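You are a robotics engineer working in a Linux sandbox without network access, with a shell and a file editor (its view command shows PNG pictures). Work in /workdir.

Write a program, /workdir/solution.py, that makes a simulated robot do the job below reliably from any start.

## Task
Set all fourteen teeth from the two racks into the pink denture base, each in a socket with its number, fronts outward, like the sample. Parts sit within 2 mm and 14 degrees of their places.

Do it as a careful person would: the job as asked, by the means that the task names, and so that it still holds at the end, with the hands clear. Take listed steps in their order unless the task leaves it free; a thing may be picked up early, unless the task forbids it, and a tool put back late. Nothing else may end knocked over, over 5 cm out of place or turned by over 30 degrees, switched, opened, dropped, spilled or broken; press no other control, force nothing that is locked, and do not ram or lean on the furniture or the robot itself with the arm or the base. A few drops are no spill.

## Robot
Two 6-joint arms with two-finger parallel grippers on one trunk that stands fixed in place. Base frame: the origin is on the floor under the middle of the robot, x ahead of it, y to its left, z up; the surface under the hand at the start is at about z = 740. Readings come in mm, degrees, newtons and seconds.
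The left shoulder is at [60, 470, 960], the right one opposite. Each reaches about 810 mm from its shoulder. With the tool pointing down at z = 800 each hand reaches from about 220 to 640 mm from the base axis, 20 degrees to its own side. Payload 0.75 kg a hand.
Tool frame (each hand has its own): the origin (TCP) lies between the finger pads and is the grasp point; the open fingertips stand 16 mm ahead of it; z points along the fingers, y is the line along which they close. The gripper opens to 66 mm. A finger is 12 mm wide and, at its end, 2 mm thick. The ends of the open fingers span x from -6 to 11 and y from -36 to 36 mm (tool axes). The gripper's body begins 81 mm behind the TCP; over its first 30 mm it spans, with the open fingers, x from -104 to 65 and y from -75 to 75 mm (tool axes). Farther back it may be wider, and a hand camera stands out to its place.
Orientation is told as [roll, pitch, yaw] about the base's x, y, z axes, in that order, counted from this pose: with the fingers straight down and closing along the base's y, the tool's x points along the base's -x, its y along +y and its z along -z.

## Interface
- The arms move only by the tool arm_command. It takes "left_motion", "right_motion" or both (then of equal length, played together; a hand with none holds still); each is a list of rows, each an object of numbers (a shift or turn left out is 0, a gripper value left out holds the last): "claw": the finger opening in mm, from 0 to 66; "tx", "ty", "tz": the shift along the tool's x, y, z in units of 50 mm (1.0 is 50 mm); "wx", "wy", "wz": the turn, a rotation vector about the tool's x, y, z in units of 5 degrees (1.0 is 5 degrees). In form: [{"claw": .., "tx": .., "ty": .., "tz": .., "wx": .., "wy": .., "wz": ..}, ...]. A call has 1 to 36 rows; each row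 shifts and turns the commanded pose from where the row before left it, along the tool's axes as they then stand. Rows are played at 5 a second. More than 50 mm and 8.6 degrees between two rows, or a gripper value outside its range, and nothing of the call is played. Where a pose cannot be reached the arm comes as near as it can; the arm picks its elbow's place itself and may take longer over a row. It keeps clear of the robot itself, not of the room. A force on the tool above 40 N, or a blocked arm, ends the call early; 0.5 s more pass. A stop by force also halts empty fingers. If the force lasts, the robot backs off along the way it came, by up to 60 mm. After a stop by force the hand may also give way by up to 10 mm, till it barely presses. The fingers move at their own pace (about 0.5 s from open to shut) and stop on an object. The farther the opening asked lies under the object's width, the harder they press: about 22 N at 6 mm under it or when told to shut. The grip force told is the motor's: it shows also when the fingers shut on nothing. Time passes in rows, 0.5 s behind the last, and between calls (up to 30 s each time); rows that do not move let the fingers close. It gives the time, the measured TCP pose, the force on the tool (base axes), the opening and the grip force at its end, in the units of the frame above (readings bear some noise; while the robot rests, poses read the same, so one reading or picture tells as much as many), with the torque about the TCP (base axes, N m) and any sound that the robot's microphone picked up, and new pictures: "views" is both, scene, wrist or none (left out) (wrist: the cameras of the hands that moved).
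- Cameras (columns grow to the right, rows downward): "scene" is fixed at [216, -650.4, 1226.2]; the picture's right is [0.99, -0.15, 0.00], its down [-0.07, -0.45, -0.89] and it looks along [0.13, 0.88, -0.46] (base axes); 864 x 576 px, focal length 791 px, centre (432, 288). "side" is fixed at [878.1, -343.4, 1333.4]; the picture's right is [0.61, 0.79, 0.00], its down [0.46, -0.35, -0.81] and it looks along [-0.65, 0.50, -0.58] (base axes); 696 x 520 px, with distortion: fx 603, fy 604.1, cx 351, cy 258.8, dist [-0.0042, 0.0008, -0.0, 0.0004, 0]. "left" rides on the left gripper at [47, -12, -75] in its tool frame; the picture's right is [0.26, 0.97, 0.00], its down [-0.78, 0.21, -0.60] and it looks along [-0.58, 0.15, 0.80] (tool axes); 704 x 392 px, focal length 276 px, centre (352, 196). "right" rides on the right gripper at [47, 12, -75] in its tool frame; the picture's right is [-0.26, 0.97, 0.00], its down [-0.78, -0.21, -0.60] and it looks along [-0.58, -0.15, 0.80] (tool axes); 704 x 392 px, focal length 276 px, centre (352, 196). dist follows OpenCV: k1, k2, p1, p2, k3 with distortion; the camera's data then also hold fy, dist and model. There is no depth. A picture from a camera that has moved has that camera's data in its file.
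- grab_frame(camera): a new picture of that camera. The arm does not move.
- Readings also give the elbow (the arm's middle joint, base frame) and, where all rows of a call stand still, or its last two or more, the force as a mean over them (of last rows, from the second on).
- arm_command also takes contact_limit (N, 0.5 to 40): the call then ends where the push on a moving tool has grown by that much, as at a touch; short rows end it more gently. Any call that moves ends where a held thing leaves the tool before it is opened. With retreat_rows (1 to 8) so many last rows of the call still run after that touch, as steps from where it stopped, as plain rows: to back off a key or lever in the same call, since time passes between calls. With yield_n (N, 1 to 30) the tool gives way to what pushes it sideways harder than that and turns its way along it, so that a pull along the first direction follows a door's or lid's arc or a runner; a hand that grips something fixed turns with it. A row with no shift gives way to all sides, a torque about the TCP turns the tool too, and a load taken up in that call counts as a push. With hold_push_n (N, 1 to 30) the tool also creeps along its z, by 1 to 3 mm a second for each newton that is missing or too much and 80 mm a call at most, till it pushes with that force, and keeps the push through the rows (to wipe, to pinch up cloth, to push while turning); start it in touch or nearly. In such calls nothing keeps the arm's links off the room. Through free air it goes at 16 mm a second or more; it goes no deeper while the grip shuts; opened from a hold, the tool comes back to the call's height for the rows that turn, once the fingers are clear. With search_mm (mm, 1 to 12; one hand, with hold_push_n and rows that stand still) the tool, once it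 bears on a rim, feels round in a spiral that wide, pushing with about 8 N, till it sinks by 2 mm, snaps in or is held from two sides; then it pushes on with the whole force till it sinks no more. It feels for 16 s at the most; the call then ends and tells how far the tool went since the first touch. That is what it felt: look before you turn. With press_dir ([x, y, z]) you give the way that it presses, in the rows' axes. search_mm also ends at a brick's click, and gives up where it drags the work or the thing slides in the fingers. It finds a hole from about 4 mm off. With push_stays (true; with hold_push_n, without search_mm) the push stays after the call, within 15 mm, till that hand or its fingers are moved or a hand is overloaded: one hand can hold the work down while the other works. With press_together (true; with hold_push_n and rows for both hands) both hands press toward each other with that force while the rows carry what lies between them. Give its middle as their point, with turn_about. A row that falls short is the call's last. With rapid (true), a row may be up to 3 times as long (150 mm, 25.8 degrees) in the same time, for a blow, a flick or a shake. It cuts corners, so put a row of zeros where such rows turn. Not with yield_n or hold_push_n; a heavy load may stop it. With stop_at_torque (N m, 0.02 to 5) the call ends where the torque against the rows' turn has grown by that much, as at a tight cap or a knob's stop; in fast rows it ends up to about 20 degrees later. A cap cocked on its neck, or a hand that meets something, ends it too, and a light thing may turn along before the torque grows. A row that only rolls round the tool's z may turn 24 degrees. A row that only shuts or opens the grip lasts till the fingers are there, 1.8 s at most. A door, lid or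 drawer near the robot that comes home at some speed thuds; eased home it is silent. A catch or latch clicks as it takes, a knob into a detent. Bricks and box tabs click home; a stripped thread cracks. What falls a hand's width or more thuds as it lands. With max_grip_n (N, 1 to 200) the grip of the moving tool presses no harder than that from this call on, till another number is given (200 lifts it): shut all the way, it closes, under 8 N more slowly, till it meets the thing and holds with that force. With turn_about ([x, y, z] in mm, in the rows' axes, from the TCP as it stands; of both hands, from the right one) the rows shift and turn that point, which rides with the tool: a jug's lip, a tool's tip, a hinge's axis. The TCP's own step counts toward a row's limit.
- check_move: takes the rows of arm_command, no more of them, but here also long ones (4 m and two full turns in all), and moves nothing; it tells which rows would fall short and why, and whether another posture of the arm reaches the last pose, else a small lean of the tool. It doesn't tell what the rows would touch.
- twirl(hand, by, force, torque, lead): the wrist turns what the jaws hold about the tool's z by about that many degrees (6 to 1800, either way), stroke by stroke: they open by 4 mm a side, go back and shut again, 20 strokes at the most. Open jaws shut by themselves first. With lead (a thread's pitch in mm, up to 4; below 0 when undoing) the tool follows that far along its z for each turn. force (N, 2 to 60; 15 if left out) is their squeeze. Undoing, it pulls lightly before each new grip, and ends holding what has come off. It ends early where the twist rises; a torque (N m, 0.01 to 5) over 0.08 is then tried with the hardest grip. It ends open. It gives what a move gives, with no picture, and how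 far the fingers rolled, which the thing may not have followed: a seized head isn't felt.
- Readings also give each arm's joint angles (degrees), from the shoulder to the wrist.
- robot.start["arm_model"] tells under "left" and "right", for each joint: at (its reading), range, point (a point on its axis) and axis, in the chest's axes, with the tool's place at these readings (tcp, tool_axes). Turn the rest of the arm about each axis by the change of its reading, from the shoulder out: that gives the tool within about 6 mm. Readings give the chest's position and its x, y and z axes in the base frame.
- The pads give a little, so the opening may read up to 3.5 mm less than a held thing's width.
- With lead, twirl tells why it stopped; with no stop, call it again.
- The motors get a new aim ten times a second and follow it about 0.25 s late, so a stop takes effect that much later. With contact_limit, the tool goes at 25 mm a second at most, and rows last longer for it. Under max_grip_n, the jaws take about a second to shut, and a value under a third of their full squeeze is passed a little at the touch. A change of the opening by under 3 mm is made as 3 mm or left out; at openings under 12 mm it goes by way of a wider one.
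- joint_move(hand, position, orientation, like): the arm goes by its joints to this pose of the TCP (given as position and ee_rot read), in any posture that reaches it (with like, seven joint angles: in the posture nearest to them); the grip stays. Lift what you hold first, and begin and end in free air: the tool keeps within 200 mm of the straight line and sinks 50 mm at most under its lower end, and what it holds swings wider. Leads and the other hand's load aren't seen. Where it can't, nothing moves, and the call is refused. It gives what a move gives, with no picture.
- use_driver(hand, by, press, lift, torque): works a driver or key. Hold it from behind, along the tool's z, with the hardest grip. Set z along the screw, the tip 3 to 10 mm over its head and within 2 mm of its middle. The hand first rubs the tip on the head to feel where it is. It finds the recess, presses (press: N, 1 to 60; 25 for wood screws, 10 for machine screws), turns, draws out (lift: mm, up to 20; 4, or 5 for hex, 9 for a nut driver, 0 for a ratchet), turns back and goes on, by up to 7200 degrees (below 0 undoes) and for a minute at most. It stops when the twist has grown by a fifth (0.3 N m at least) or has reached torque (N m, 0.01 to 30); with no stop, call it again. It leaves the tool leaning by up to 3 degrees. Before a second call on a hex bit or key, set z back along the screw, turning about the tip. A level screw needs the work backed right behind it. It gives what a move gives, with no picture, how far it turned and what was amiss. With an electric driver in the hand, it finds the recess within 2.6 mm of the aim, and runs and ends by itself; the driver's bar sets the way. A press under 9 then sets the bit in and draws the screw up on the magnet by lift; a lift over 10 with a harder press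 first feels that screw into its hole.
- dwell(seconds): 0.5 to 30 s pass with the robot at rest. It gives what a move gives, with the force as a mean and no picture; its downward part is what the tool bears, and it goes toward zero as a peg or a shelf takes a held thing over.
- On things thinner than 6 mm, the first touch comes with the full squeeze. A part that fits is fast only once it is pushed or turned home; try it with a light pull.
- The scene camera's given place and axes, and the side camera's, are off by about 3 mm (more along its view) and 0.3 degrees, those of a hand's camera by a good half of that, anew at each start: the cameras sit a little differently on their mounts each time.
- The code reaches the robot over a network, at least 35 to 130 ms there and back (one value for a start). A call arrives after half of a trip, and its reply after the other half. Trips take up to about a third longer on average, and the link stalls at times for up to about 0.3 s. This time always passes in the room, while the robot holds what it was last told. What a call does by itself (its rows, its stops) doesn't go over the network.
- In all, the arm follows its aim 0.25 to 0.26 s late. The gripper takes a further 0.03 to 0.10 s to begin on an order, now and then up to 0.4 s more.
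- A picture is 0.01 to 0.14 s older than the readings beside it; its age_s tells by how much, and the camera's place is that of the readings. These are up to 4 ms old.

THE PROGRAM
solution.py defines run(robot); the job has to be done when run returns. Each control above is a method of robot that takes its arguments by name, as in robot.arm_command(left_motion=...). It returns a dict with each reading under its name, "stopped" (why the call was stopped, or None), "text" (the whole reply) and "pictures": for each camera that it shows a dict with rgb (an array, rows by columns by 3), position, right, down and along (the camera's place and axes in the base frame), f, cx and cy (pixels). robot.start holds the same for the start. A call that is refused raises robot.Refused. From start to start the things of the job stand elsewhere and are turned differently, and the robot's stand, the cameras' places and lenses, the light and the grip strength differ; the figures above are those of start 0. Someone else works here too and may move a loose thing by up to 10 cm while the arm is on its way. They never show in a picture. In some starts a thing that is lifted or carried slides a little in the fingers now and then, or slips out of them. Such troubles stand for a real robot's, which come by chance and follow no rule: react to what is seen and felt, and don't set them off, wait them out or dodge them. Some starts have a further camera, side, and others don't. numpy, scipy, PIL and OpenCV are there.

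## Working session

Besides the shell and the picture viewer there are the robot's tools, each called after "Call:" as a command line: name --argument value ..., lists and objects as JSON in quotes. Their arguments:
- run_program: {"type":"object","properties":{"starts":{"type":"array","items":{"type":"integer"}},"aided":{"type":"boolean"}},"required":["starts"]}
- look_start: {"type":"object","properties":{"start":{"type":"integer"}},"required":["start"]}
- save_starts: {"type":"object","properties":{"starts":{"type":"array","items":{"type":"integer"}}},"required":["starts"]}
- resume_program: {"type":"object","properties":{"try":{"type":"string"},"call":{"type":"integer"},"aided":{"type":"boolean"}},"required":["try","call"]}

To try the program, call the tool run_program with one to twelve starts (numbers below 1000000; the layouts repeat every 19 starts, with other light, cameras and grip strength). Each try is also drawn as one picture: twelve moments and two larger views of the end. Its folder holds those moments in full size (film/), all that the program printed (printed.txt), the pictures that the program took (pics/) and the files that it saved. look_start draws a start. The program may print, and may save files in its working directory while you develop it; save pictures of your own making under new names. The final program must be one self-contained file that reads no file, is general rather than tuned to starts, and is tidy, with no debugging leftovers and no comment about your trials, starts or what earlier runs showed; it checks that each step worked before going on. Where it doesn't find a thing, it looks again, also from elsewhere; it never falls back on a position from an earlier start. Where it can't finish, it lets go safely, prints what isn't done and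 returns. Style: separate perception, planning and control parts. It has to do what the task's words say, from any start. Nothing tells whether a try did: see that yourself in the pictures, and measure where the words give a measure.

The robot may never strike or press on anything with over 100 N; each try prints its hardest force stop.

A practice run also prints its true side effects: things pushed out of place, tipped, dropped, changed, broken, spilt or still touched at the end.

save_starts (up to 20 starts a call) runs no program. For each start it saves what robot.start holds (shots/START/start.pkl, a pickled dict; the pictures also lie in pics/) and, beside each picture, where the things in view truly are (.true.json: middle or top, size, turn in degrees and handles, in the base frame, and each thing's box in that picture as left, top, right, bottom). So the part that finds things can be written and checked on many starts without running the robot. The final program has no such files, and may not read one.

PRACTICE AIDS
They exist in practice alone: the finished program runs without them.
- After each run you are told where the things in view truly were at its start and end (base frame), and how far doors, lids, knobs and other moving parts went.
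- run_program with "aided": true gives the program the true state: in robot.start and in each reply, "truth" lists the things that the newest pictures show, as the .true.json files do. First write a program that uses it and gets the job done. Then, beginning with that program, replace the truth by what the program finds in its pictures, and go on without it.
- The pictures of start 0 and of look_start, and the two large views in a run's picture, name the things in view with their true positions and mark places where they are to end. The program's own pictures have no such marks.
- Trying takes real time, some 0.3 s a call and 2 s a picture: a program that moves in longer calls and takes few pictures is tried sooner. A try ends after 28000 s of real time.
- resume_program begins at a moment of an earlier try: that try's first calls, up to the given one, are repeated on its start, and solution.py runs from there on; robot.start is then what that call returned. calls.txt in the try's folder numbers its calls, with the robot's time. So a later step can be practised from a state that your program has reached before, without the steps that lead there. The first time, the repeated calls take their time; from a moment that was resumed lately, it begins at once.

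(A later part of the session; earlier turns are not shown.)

View /workdir/out/m0.png

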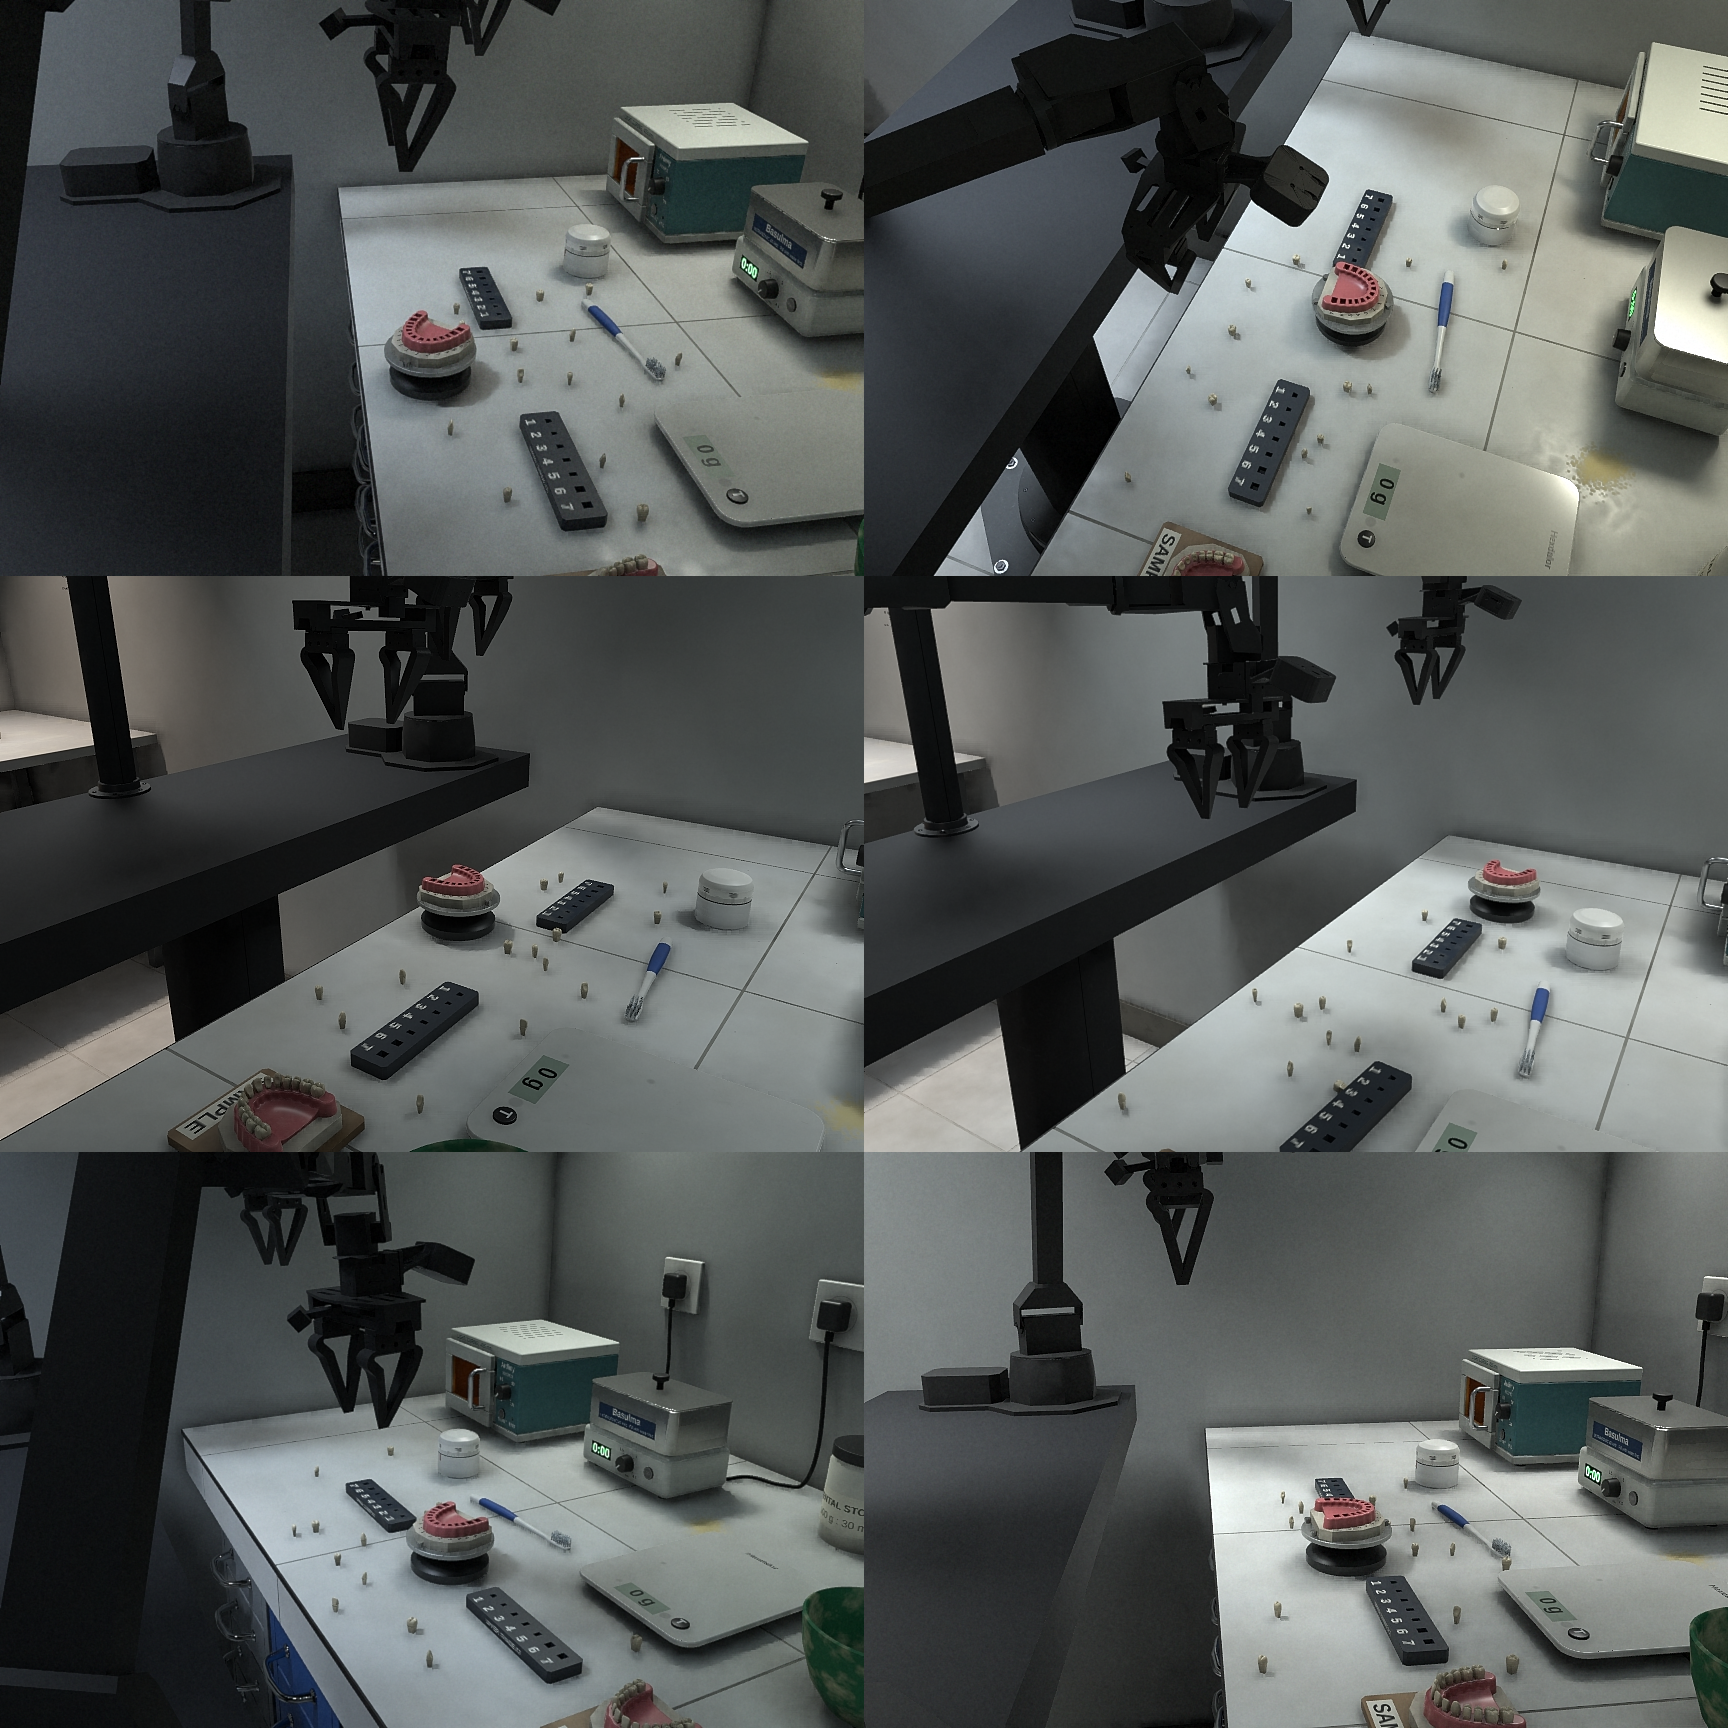

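```bash
cd /workdir; cat > dev/summ.py <<'E'
import json,glob,pickle
import numpy as np
for s in range(19):
    d=pickle.load(open(f'shots/{s}/start.pkl','rb'))
    th={}
    for f in glob.glob(f'shots/{s}/pics/*.true.json'):
        for t in json.load(open(f))['things']:
            th[(t['name'],tuple(t['centre']))]=t
    T=[t for t in th.values() if t['name'] in('central incisor','lateral incisor','canine','premolar','molar')]
    P=np.array([t['centre'] for t in T])
    D=np.linalg.norm(P[:,None,:2]-P[None,:,:2],axis=2)+np.eye(len(P))*999
    print('START',s,list(d['pictures']),len(T),'x',P[:,0].min(),P[:,0].max(),'y',P[:,1].min(),P[:,1].max(),'mind %.0f'%D.min(), 'tilted',[(t['name'],t['centre'],t['tilt']) for t in T if t['tilt']>0], 'z',sorted(set(t['foot_top_z'][0] for t in T)))
    for t in th.values():
        if t not in T: print('    ',t['name'],t['centre'],t.get('yaw'),t.get('tilt'),t.get('size'))
E
python3 dev/summ.py
```

```text
START 0 ['scene', 'right', 'left', 'side'] 14 x 329.0 606.0 y -170.0 237.0 mind 45 tilted [] z [740.0]
     pink denture base [324.0, 70.0, 772.0] -43.0 0 [100.0, 100.0, 64.0]
     dial [580.0, 310.0, 788.0] None None None
START 1 ['scene', 'right', 'left', 'side'] 13 x 294.0 612.0 y -197.0 247.0 mind 25 tilted [] z [740.0]
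     pink denture base [449.0, 97.0, 772.0] 93.0 0 [100.0, 100.0, 64.0]
     tooth rack [420.0, -100.0, 746.0] -90.0 0 [150.0, 40.0, 13.0]
     tooth rack [420.0, 240.0, 746.0] -90.0 0 [150.0, 40.0, 13.0]
START 2 ['scene', 'right', 'left', 'side'] 14 x 354.0 569.0 y -239.0 308.0 mind 29 tilted [] z [740.0]
     pink denture base [373.0, 63.0, 772.0] 85.0 0 [100.0, 100.0, 64.0]
     tooth rack [470.0, -150.0, 746.0] -90.0 0 [150.0, 40.0, 13.0]
START 3 ['scene', 'right', 'left', 'side'] 14 x 379.0 619.0 y -251.0 263.0 mind 30 tilted [('molar', [536.0, -130.0, 744.0], 81)] z [738.0, 740.0]
     pink denture base [540.0, 349.0, 772.0] -10.0 0 [100.0, 100.0, 64.0]
     tooth rack [562.0, -163.0, 746.0] -96.0 0 [150.0, 40.0, 13.0]
START 4 ['scene', 'right', 'left', 'side'] 14 x 326.0 569.0 y -218.0 370.0 mind 27 tilted [] z [740.0]
     pink denture base [476.0, 6.0, 772.0] -78.0 0 [100.0, 100.0, 64.0]
     tooth rack [470.0, -150.0, 746.0] -90.0 0 [150.0, 40.0, 13.0]
START 5 ['scene', 'right', 'left', 'side'] 14 x 332.0 611.0 y -246.0 243.0 mind 33 tilted [] z [740.0]
     pink denture base [444.0, -2.0, 772.0] 91.0 0 [100.0, 100.0, 64.0]
     tooth rack [470.0, -150.0, 746.0] -90.0 0 [150.0, 40.0, 13.0]
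START 6 ['scene', 'right', 'left', 'side'] 14 x 313.0 555.0 y -199.0 359.0 mind 27 tilted [] z [740.0]
     pink denture base [323.0, 62.0, 772.0] -40.0 0 [100.0, 100.0, 64.0]
     tooth rack [420.0, -100.0, 746.0] -90.0 0 [150.0, 40.0, 13.0]
START 7 ['scene', 'right', 'left', 'side'] 14 x 279.0 626.0 y -165.0 349.0 mind 40 tilted [] z [740.0]
     pink denture base [387.0, 53.0, 772.0] 8.0 0 [100.0, 100.0, 64.0]
     tooth rack [420.0, -100.0, 746.0] -90.0 0 [150.0, 40.0, 13.0]
START 8 ['scene', 'right', 'left', 'side'] 14 x 291.0 519.0 y -204.0 261.0 mind 33 tilted [] z [740.0]
     pink denture base [471.0, 20.0, 772.0] 177.0 0 [100.0, 100.0, 64.0]
     tooth rack [420.0, 190.0, 746.0] -90.0 0 [150.0, 40.0, 13.0]
START 9 ['scene', 'right', 'left', 'side'] 13 x 344.0 559.0 y -295.0 356.0 mind 37 tilted [('molar', [439.0, 233.0, 744.0], 81)] z [738.0, 740.0]
     pink denture base [521.0, 32.0, 772.0] -176.0 0 [100.0, 100.0, 64.0]
     tooth rack [470.0, -150.0, 746.0] -90.0 0 [150.0, 40.0, 13.0]
     sample denture [458.0, -325.0, 760.0] -90.0 0 [100.0, 112.0, 41.0]
START 10 ['scene', 'right', 'left', 'side'] 14 x 359.0 565.0 y -164.0 250.0 mind 33 tilted [] z [740.0]
     pink denture base [397.0, 33.0, 772.0] -67.0 0 [100.0, 100.0, 64.0]
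     tooth rack [470.0, -150.0, 746.0] -90.0 0 [150.0, 40.0, 13.0]
START 11 ['scene', 'right', 'left', 'side'] 14 x 370.0 564.0 y -135.0 237.0 mind 33 tilted [] z [740.0]
     pink denture base [482.0, 16.0, 772.0] -99.0 0 [100.0, 100.0, 64.0]
     tooth rack [470.0, -150.0, 746.0] -90.0 0 [150.0, 40.0, 13.0]
START 12 ['scene', 'right', 'left', 'side'] 14 x 370.0 606.0 y -246.0 284.0 mind 45 tilted [('central incisor', [537.0, 223.0, 743.0], 108)] z [737.0, 740.0]
     pink denture base [511.0, 15.0, 772.0] -53.0 0 [100.0, 100.0, 64.0]
     tooth rack [520.0, -150.0, 746.0] -90.0 0 [150.0, 40.0, 13.0]
START 13 ['scene', 'right', 'left', 'side'] 14 x 303.0 519.0 y -166.0 352.0 mind 30 tilted [] z [740.0]
     pink denture base [439.0, 86.0, 772.0] -85.0 0 [100.0, 100.0, 64.0]
     tooth rack [420.0, 240.0, 746.0] -90.0 0 [150.0, 40.0, 13.0]
START 14 ['scene', 'right', 'left', 'side'] 14 x 347.0 556.0 y -210.0 253.0 mind 24 tilted [] z [740.0]
     pink denture base [388.0, 4.0, 772.0] 98.0 0 [100.0, 100.0, 64.0]
     tooth rack [470.0, 190.0, 746.0] -90.0 0 [150.0, 40.0, 13.0]
START 15 ['scene', 'right', 'left', 'side'] 14 x 273.0 520.0 y -213.0 364.0 mind 29 tilted [] z [740.0]
     pink denture base [389.0, 87.0, 772.0] -87.0 0 [100.0, 100.0, 64.0]
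     tooth rack [420.0, -100.0, 746.0] -90.0 0 [150.0, 40.0, 13.0]
START 16 ['scene', 'right', 'left', 'side'] 14 x 309.0 649.0 y -231.0 301.0 mind 28 tilted [] z [740.0]
     pink denture base [415.0, 62.0, 772.0] -87.0 0 [100.0, 100.0, 64.0]
     tooth rack [420.0, -100.0, 746.0] -90.0 0 [150.0, 40.0, 13.0]
START 17 ['scene', 'right', 'left', 'side'] 13 x 409.0 707.0 y -197.0 339.0 mind 40 tilted [] z [740.0]
     pink denture base [548.0, 79.0, 772.0] -176.0 0 [100.0, 100.0, 64.0]
     tooth rack [520.0, -100.0, 746.0] -90.0 0 [150.0, 40.0, 13.0]
     sample denture [508.0, -275.0, 760.0] -90.0 0 [100.0, 112.0, 41.0]
START 18 ['scene', 'right', 'left', 'side'] 14 x 282.0 509.0 y -225.0 308.0 mind 28 tilted [] z [740.0]
     pink denture base [383.0, 10.0, 772.0] 121.0 0 [100.0, 100.0, 64.0]
     tooth rack [420.0, -150.0, 746.0] -90.0 0 [150.0, 40.0, 13.0]
```

View /workdir/out/m6.png

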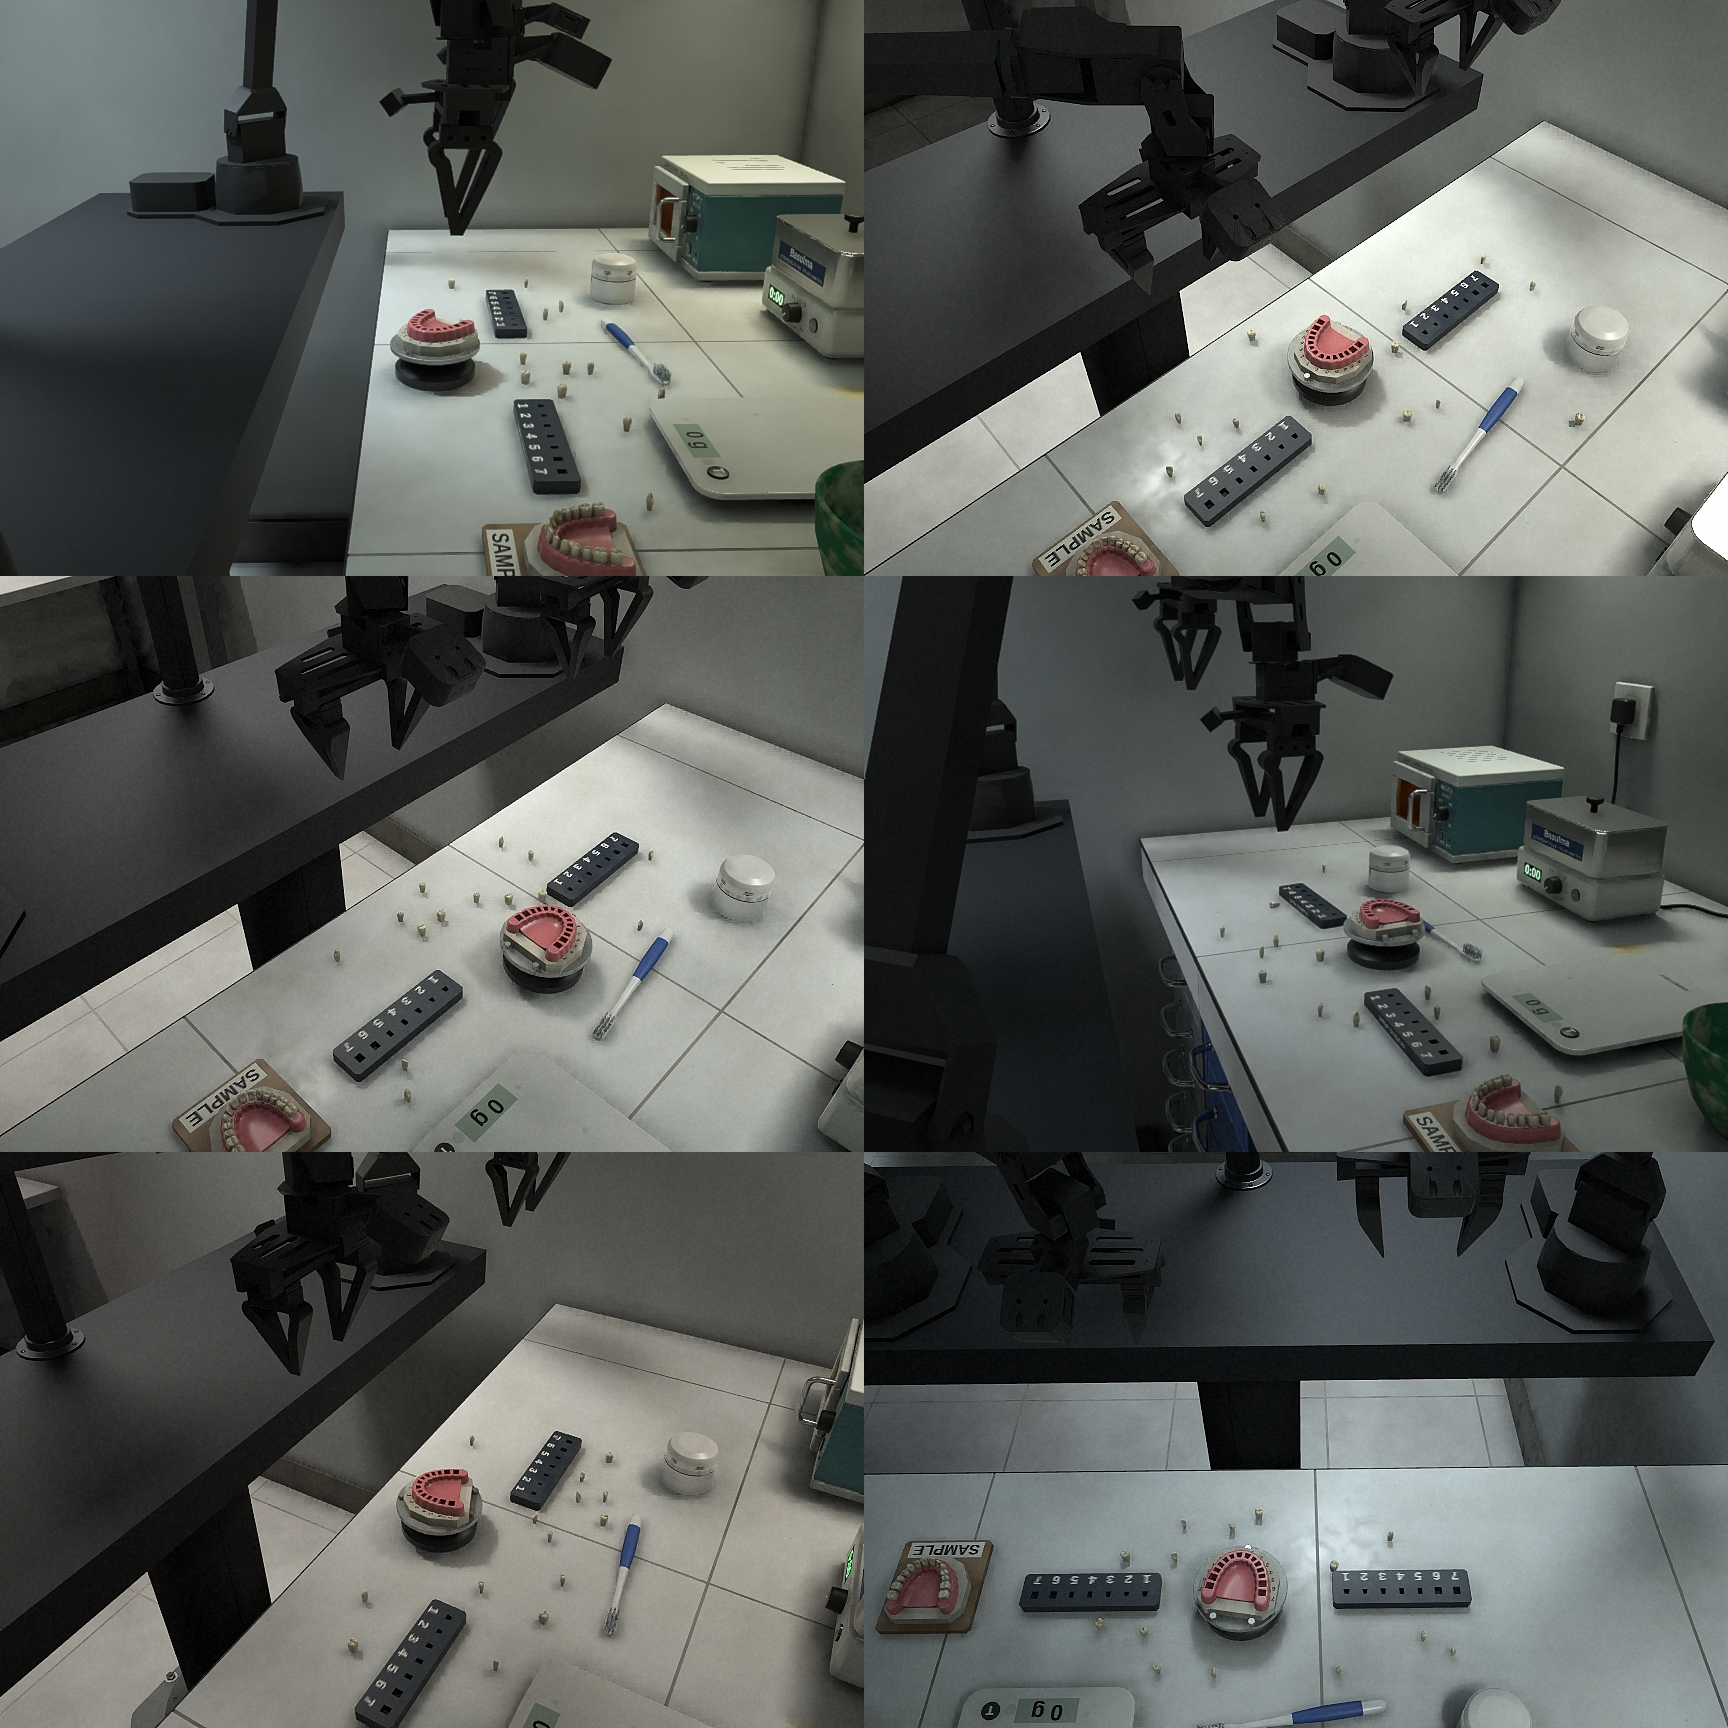

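View /workdir/out/m12.png

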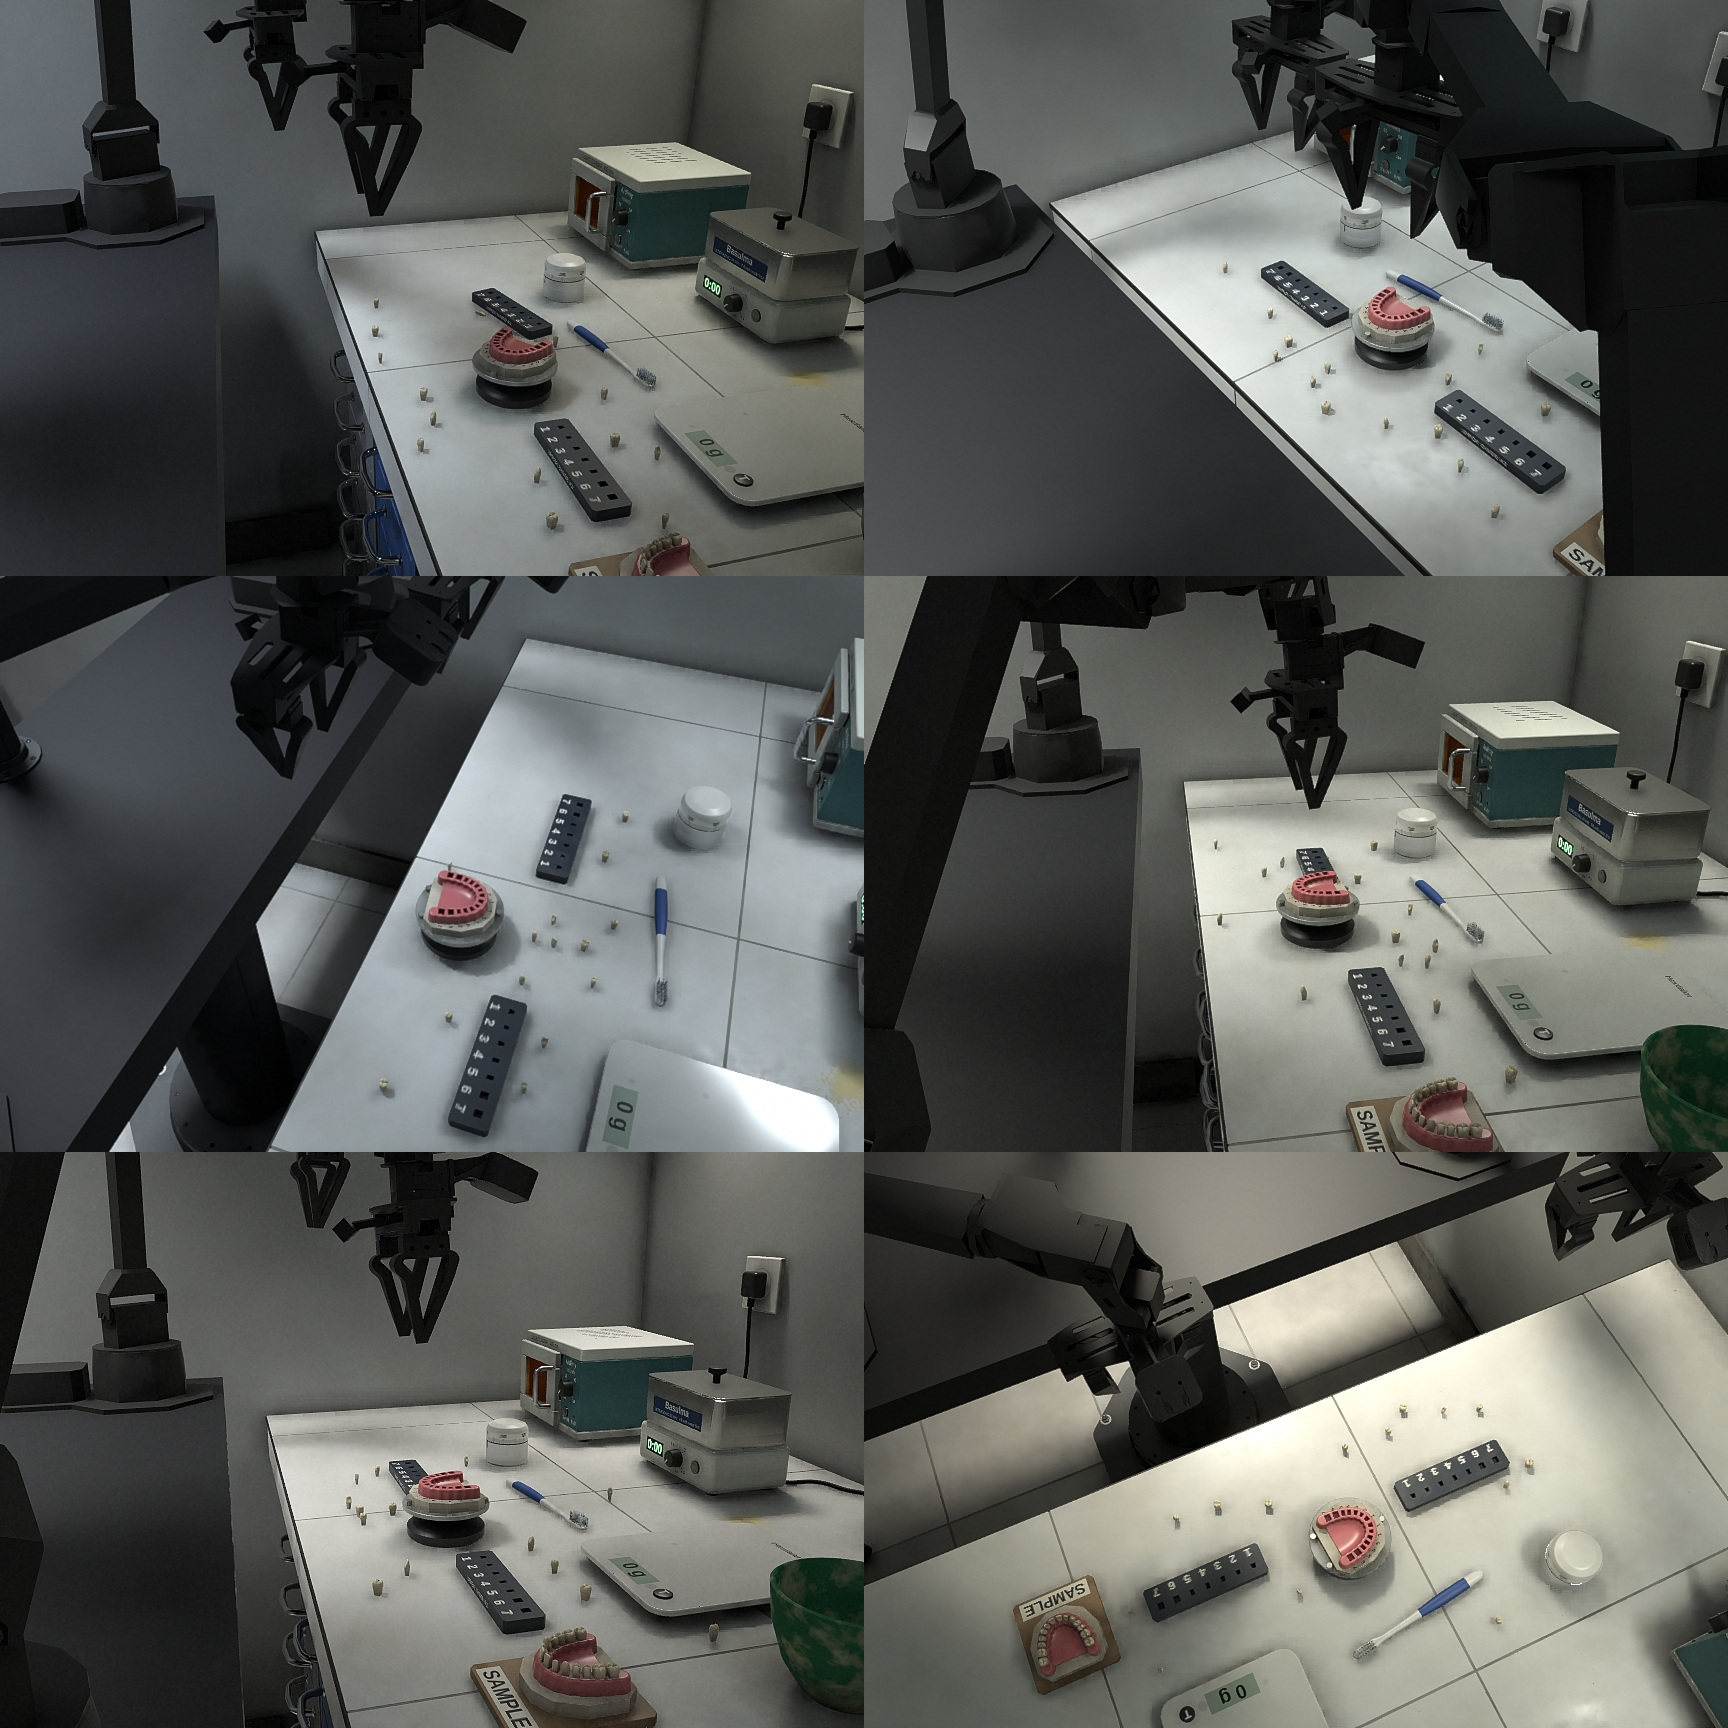

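Call:
look_start --start 1

```text
time: 0.0
left_position: [401.3, 287.0, 1053.8]
left_ee_rot: [0.4, 0.5, 0.0]
left_force: [0.1, -0.6, 1.3]
left_torque: [-0.05, 0.0, -0.02]
left_width: 66.0
left_grasp_force: 0.2
left_joint angles: [28.3, 5.8, 0.0, 84.0, -0.1, 90.9, 28.2]
left_elbow: [138.9, 428.0, 1253.0]
right_position: [344.5, -81.2, 1010.1]
right_ee_rot: [-0.6, 0.4, 0.1]
right_force: [0.0, 0.2, 0.3]
right_torque: [-0.03, -0.01, 0.0]
right_width: 66.0
right_grasp_force: 0.0
right_joint angles: [53.8, 25.9, 0.0, 63.0, 0.0, 91.9, 53.6]
right_elbow: [169.1, -321.1, 1204.1]
chest position: [-0.1, -0.0, 960.2]
chest axes: [[1.0, 0.0, 0.0], [0.0, 1.0, 0.0], [0.0, 0.0, 1.0]]
pictures: runs/002_start1/pics/000_scene.png, runs/002_start1/pics/000_right.png, runs/002_start1/pics/000_left.png, runs/002_start1/pics/000_side.png
```

View /workdir/runs/002_start1/pics/000_scene.png

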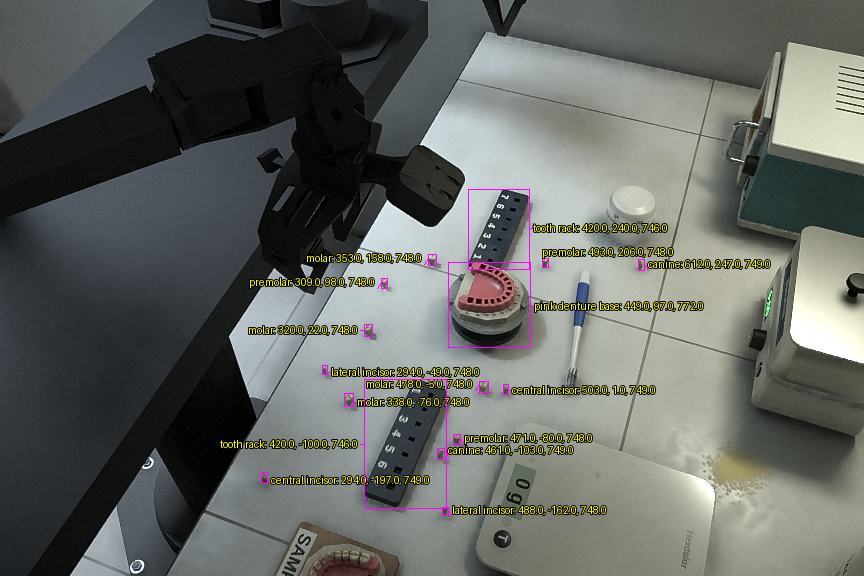

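```bash
cd /workdir; cat > dev/base.py <<'E'
import numpy as np, pickle, time, os, sys
from scipy.spatial.transform import Rotation as Rot
R0=np.diag([-1.,1,-1])
def rpy2R(r): return Rot.from_euler('xyz',r,degrees=True).as_matrix()@R0
def R2rpy(R): return Rot.from_matrix(R@R0).as_euler('xyz',degrees=True)
class X:
    def __init__(s,robot):
        s.r=robot; s.last=robot.start; s.log=[]
        s.cmd={h:(np.array(s.last[h+'_position'],float),rpy2R(s.last[h+'_ee_rot'])) for h in('left','right')}
        s.rec('start',s.last)
    def rec(s,tag,rep,**kw):
        d={k:v for k,v in rep.items() if k not in('pictures',)}
        d['pictures']={c:dict(p) for c,p in (rep.get('pictures') or {}).items()}
        d['tag']=tag; d['cmd']=dict(s.cmd); d.update(kw); d['wall']=time.time(); s.log.append(d)
        if 'left_position' in rep: s.last=rep
    def save(s): pickle.dump(s.log,open('log.pkl','wb'))
    def rows(s,h,p,R,step=30,rstep=8,n=None):
        p0,Ra=s.cmd[h]; p=np.array(p,float)
        rv=Rot.from_matrix(Ra.T@R).as_rotvec()
        n=n or int(max(1,np.ceil(np.linalg.norm(p-p0)/step),np.ceil(np.degrees(np.linalg.norm(rv))/rstep)))
        out=[]
        for i in range(n):
            Ri=Ra@Rot.from_rotvec(rv*i/n).as_matrix()
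            t=Ri.T@(p-p0)/n/50; w=np.degrees(rv)/n/5
            out.append(dict(tx=t[0],ty=t[1],tz=t[2],wx=w[0],wy=w[1],wz=w[2]))
        return [{k:float(v) for k,v in r.items()} for r in out]
    def go(s,h,p,R=None,claw=None,views=None,tag='',hold=0,step=30,rstep=8,n=None,quiet=False,**kw):
        if R is None: R=s.cmd[h][1]
        elif np.ndim(R)==1: R=rpy2R(R)
        rows=s.rows(h,p,R,step,rstep,n)+[{'tx':0.0} for _ in range(hold)]
        if claw is not None:
            for r in rows: r['claw']=float(claw)
        s.cmd[h]=(np.array(p,float),R)
        while rows:
            part,rows=rows[:36],rows[36:]
            a={h+'_motion':part}; a.update(kw)
            if views and not rows: a['views']=views
            rep=s.r.arm_command(**a)
            s.rec(tag,rep,hand=h)
        if not quiet: s.show(h,tag)
        return rep
    def show(s,h,tag=''):
        rep=s.last; p,R=s.cmd[h]
        m=np.array(rep[h+'_position']); Rm=rpy2R(rep[h+'_ee_rot'])
        print(len(s.log)-1,tag,'t%.1f'%rep['time'],h,'cmd',np.round(p,1),'err',np.round(m-p,1),'rot',np.round(np.degrees(Rot.from_matrix(Rm@R.T).as_rotvec()),1),'F',rep[h+'_force'],'w',rep[h+'_width'],rep[h+'_grasp_force'],rep['stopped'] or '')
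    def snap(s,cam,tag=''):
        rep=s.r.grab_frame(camera=cam); s.rec(tag,rep); return rep
E
cat > dev/mk.sh <<'E'
#!/bin/bash
cat /workdir/dev/base.py /workdir/dev/$1.py > /workdir/solution.py
E
chmod +x dev/mk.sh
cat > dev/e1.py <<'E'
def run(robot):
    x=X(robot); t0=time.time()
    print(os.getcwd(), sys.version, os.cpu_count(), [a for a in dir(robot) if not a.startswith('_')])
    try:
        h='right'
        rep=x.go(h,[300,0,950],[0,0,0],views='wrist',tag='over'); print(rep['text']); print(rep.keys())
        x.go(h,[300,0,950],tag='again',hold=3)
        x.go(h,[324,70,880],views='wrist',tag='base880')
        x.go(h,[324,70,840],views='wrist',tag='base840')
        x.go(h,[324,70,850],[0,30,0],views='wrist',tag='base tilt')
        x.go(h,[324,70,880],[0,0,0],tag='')
        x.go(h,[329,-31,880],[0,0,0],tag='')
        x.go(h,[329,-31,800],views='wrist',tag='inc800')
        x.go(h,[329,-31,780],views='both',tag='inc780')
        x.go(h,[329,-31,800],[0,0,78],views='wrist',tag='inc yaw')
        x.go(h,[329,-31,780],[0,0,78],views='wrist',tag='inc yaw')
        x.go(h,[329,-31,850],[0,0,0])
        x.go(h,[472,-170,850],[0,0,0])
        x.go(h,[472,-170,780],views='wrist',tag='molar')
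        x.go(h,[472,-170,850],[0,0,0])
        x.go(h,[420,-275,850],[0,0,0],views='wrist',tag='sample')
        x.go(h,[420,-275,815],[0,0,0],views='wrist',tag='sample')
        for c in (40,20,10,0):
            x.go(h,[420,-275,850],[0,0,0],claw=c,hold=3,views='wrist',tag='claw')
        rep=x.snap('side'); print(rep.keys(), rep['text'])
        for d in ([1,0,0],[0,1,0],[0,0,1]):
            for k in (1,2,3,4,3,2,1,0):
                x.go(h,np.array([420,-275,850])+k*np.array(d),tag='step')
    finally:
        x.save(); print('wall',time.time()-t0)
E
dev/mk.sh e1
```

```text
(no output)
```

Call:
run_program --starts '[0]' --aided true

```text
start 0: the program ran to its end; ended at 49 s after 46 calls; force stops 0; side effects: none; picture: runs/003_start0/film.png
truly, at the start (base frame, mm): pink denture base middle [324.0, 70.0, 772.0], turned -43.0 degrees; central incisor middle [329.0, -31.0, 749.0], turned 78.0 degrees; lateral incisor middle [514.0, -11.0, 748.0], turned -126.0 degrees; canine middle [606.0, 56.0, 749.0], turned 53.0 degrees; premolar middle [378.0, 210.0, 748.0], turned 68.0 degrees; premolar middle [376.0, 165.0, 748.0], turned 129.0 degrees; molar middle [492.0, 230.0, 748.0], turned -69.0 degrees; molar middle [561.0, 237.0, 748.0], turned 3.0 degrees; central incisor middle [420.0, 49.0, 749.0], turned -174.0 degrees; lateral incisor middle [461.0, -101.0, 748.0], turned 70.0 degrees; canine middle [503.0, 125.0, 749.0], turned 90.0 degrees; premolar middle [363.0, -132.0, 748.0], turned -72.0 degrees; premolar middle [472.0, 37.0, 748.0], turned -15.0 degrees; molar middle [429.0, 115.0, 748.0], turned 7.0 degrees; molar middle [472.0, -170.0, 748.0], turned -104.0 degrees; dial middle [580.0, 310.0, 788.0], turned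 to 0.0 degrees (shut 0.0, open 355.0)
truly, at the end (base frame, mm): pink denture base middle [324.0, 70.0, 772.0], turned -43.0 degrees; central incisor middle [329.0, -31.0, 749.0], turned 78.0 degrees; lateral incisor middle [514.0, -11.0, 748.0], turned -126.0 degrees; canine middle [606.0, 56.0, 749.0], turned 53.0 degrees; premolar middle [378.0, 210.0, 748.0], turned 68.0 degrees; premolar middle [376.0, 165.0, 748.0], turned 129.0 degrees; molar middle [492.0, 230.0, 748.0], turned -69.0 degrees; molar middle [561.0, 237.0, 748.0], turned 3.0 degrees; central incisor middle [420.0, 49.0, 749.0], turned -174.0 degrees; lateral incisor middle [461.0, -101.0, 748.0], turned 70.0 degrees; canine middle [503.0, 125.0, 749.0], turned 90.0 degrees; premolar middle [363.0, -132.0, 748.0], turned -72.0 degrees; premolar middle [472.0, 37.0, 748.0], turned -15.0 degrees; molar middle [429.0, 115.0, 748.0], turned 7.0 degrees; molar middle [472.0, -170.0, 748.0], turned -104.0 degrees; sample denture middle [408.0, -275.0, 760.0], turned -90.0 degrees
truly, parts that move: dial turns from 0 (shut) to 355 (open) degrees: 0 at the start, 0 to 0 on the way, 0 at the end; kitchen scale tare button slides from 0 (shut) to 2 (open) mm: -0 at the start, -0 to -0 on the way, -0 at the end
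w 0.0 17.1 
27 step t34.3 right cmd [ 423. -275.  850.] err [-16.5 -11.   34. ] rot [  0.3 -23.4  -0. ] F [-1.7, -0.4, -2.8] w 0.0 17.1 
28 step t35.1 right cmd [ 422. -275.  850.] err [-15.4 -10.9  34.2] rot [  0.3 -23.4  -0. ] F [1.5, 1.2, -1.9] w 0.0 17.6 
29 step t35.9 right cmd [ 421. -275.  850.] err [-14.1 -10.9  34.4] rot [  0.3 -23.5  -0.3] F [3.2, 1.5, -1.1] w 0.0 17.6 
30 step t36.6 right cmd [ 420. -275.  850.] err [-13.  -10.3  34.3] rot [  0.3 -23.5  -0.3] F [4.4, 2.7, -0.6] w 0.0 17.1 
31 step t37.4 right cmd [ 420. -274.  850.] err [-13.2 -10.9  34.3] rot [  0.4 -23.6  -0.3] F [3.7, 1.3, -0.6] w 0.0 17.6 
32 step t38.2 right cmd [ 420. -273.  850.] err [-13.6 -11.2  34.6] rot [  0.4 -23.6  -0.3] F [2.7, 1.3, -1.5] w 0.0 17.1 
33 step t39.0 right cmd [ 420. -272.  850.] err [-14.5 -11.1  34.6] rot [  0.5 -23.6  -0.3] F [0.0, -0.1, -1.8] w 0.0 17.0 
34 step t39.7 right cmd [ 420. -271.  850.] err [-14.6 -11.4  34.7] rot [  0.5 -23.7  -0.3] F [-1.5, -1.8, -2.9] w 0.0 17.7 
35 step t40.5 right cmd [ 420. -272.  850.] err [-14.5 -10.2  34.9] rot [  0.5 -23.7  -0.2] F [1.9, 1.1, -1.4] w 0.0 17.0 
36 step t41.2 right cmd [ 420. -273.  850.] err [-14.5  -9.2  35. ] rot [  0.5 -23.7  -0.2] F [3.4, 2.6, -0.8] w 0.0 17.6 
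37 step t42.0 right cmd [ 420. -274.  850.] err [-13.7  -9.4  35.1] rot [  0.4 -23.7  -0.2] F [1.9, 1.3, -0.4] w 0.0 17.4 
38 step t42.8 right cmd [ 420. -275.  850.] err [-13.7  -8.5  35.1] rot [  0.4 -23.7  -0.2] F [2.6, 2.6, -0.8] w 0.0 16.8 
39 step t43.6 right cmd [ 420. -275.  851.] err [-13.9  -8.8  33.9] rot [  0.4 -23.7  -0.2] F [5.6, 4.9, -1.9] w 0.0 17.4 
40 step t44.4 right cmd [ 420. -275.  852.] err [-14.2  -8.7  32.8] rot [  0.4 -23.7  -0.2] F [4.5, 3.2, -4.1] w 0.0 17.5 
41 step t45.1 right cmd [ 420. -275.  853.] err [-14.6  -8.9  31.6] rot [  0.4 -23.6  -0.2] F [4.6, 2.6, -4.2] w 0.0 17.4 
42 step t45.9 right cmd [ 420. -275.  854.] err [-15.1  -9.2  31.3] rot [  0.4 -23.5  -0.2] F [4.8, 2.9, -4.6] w 0.0 17.0 
43 step t46.8 right cmd [ 420. -275.  853.] err [-15.2  -9.2  32.3] rot [  0.4 -23.5  -0.2] F [4.9, 3.4, -3.5] w 0.0 17.1 
44 step t47.6 right cmd [ 420. -275.  852.] err [-15.2  -9.3  33.4] rot [  0.4 -23.5  -0.2] F [3.2, 3.0, -2.8] w 0.0 16.9 
45 step t48.4 right cmd [ 420. -275.  851.] err [-15.3  -9.3  34.4] rot [  0.4 -23.5  -0.2] F [3.7, 4.0, -0.9] w 0.0 17.8 
46 step t49.2 right cmd [ 420. -275.  850.] err [-14.7  -9.5  35.5] rot [  0.5 -23.6  -0.3] F [2.4, 2.9, -0.6] w 0.0 17.8 
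wall 54.84856986999512
```

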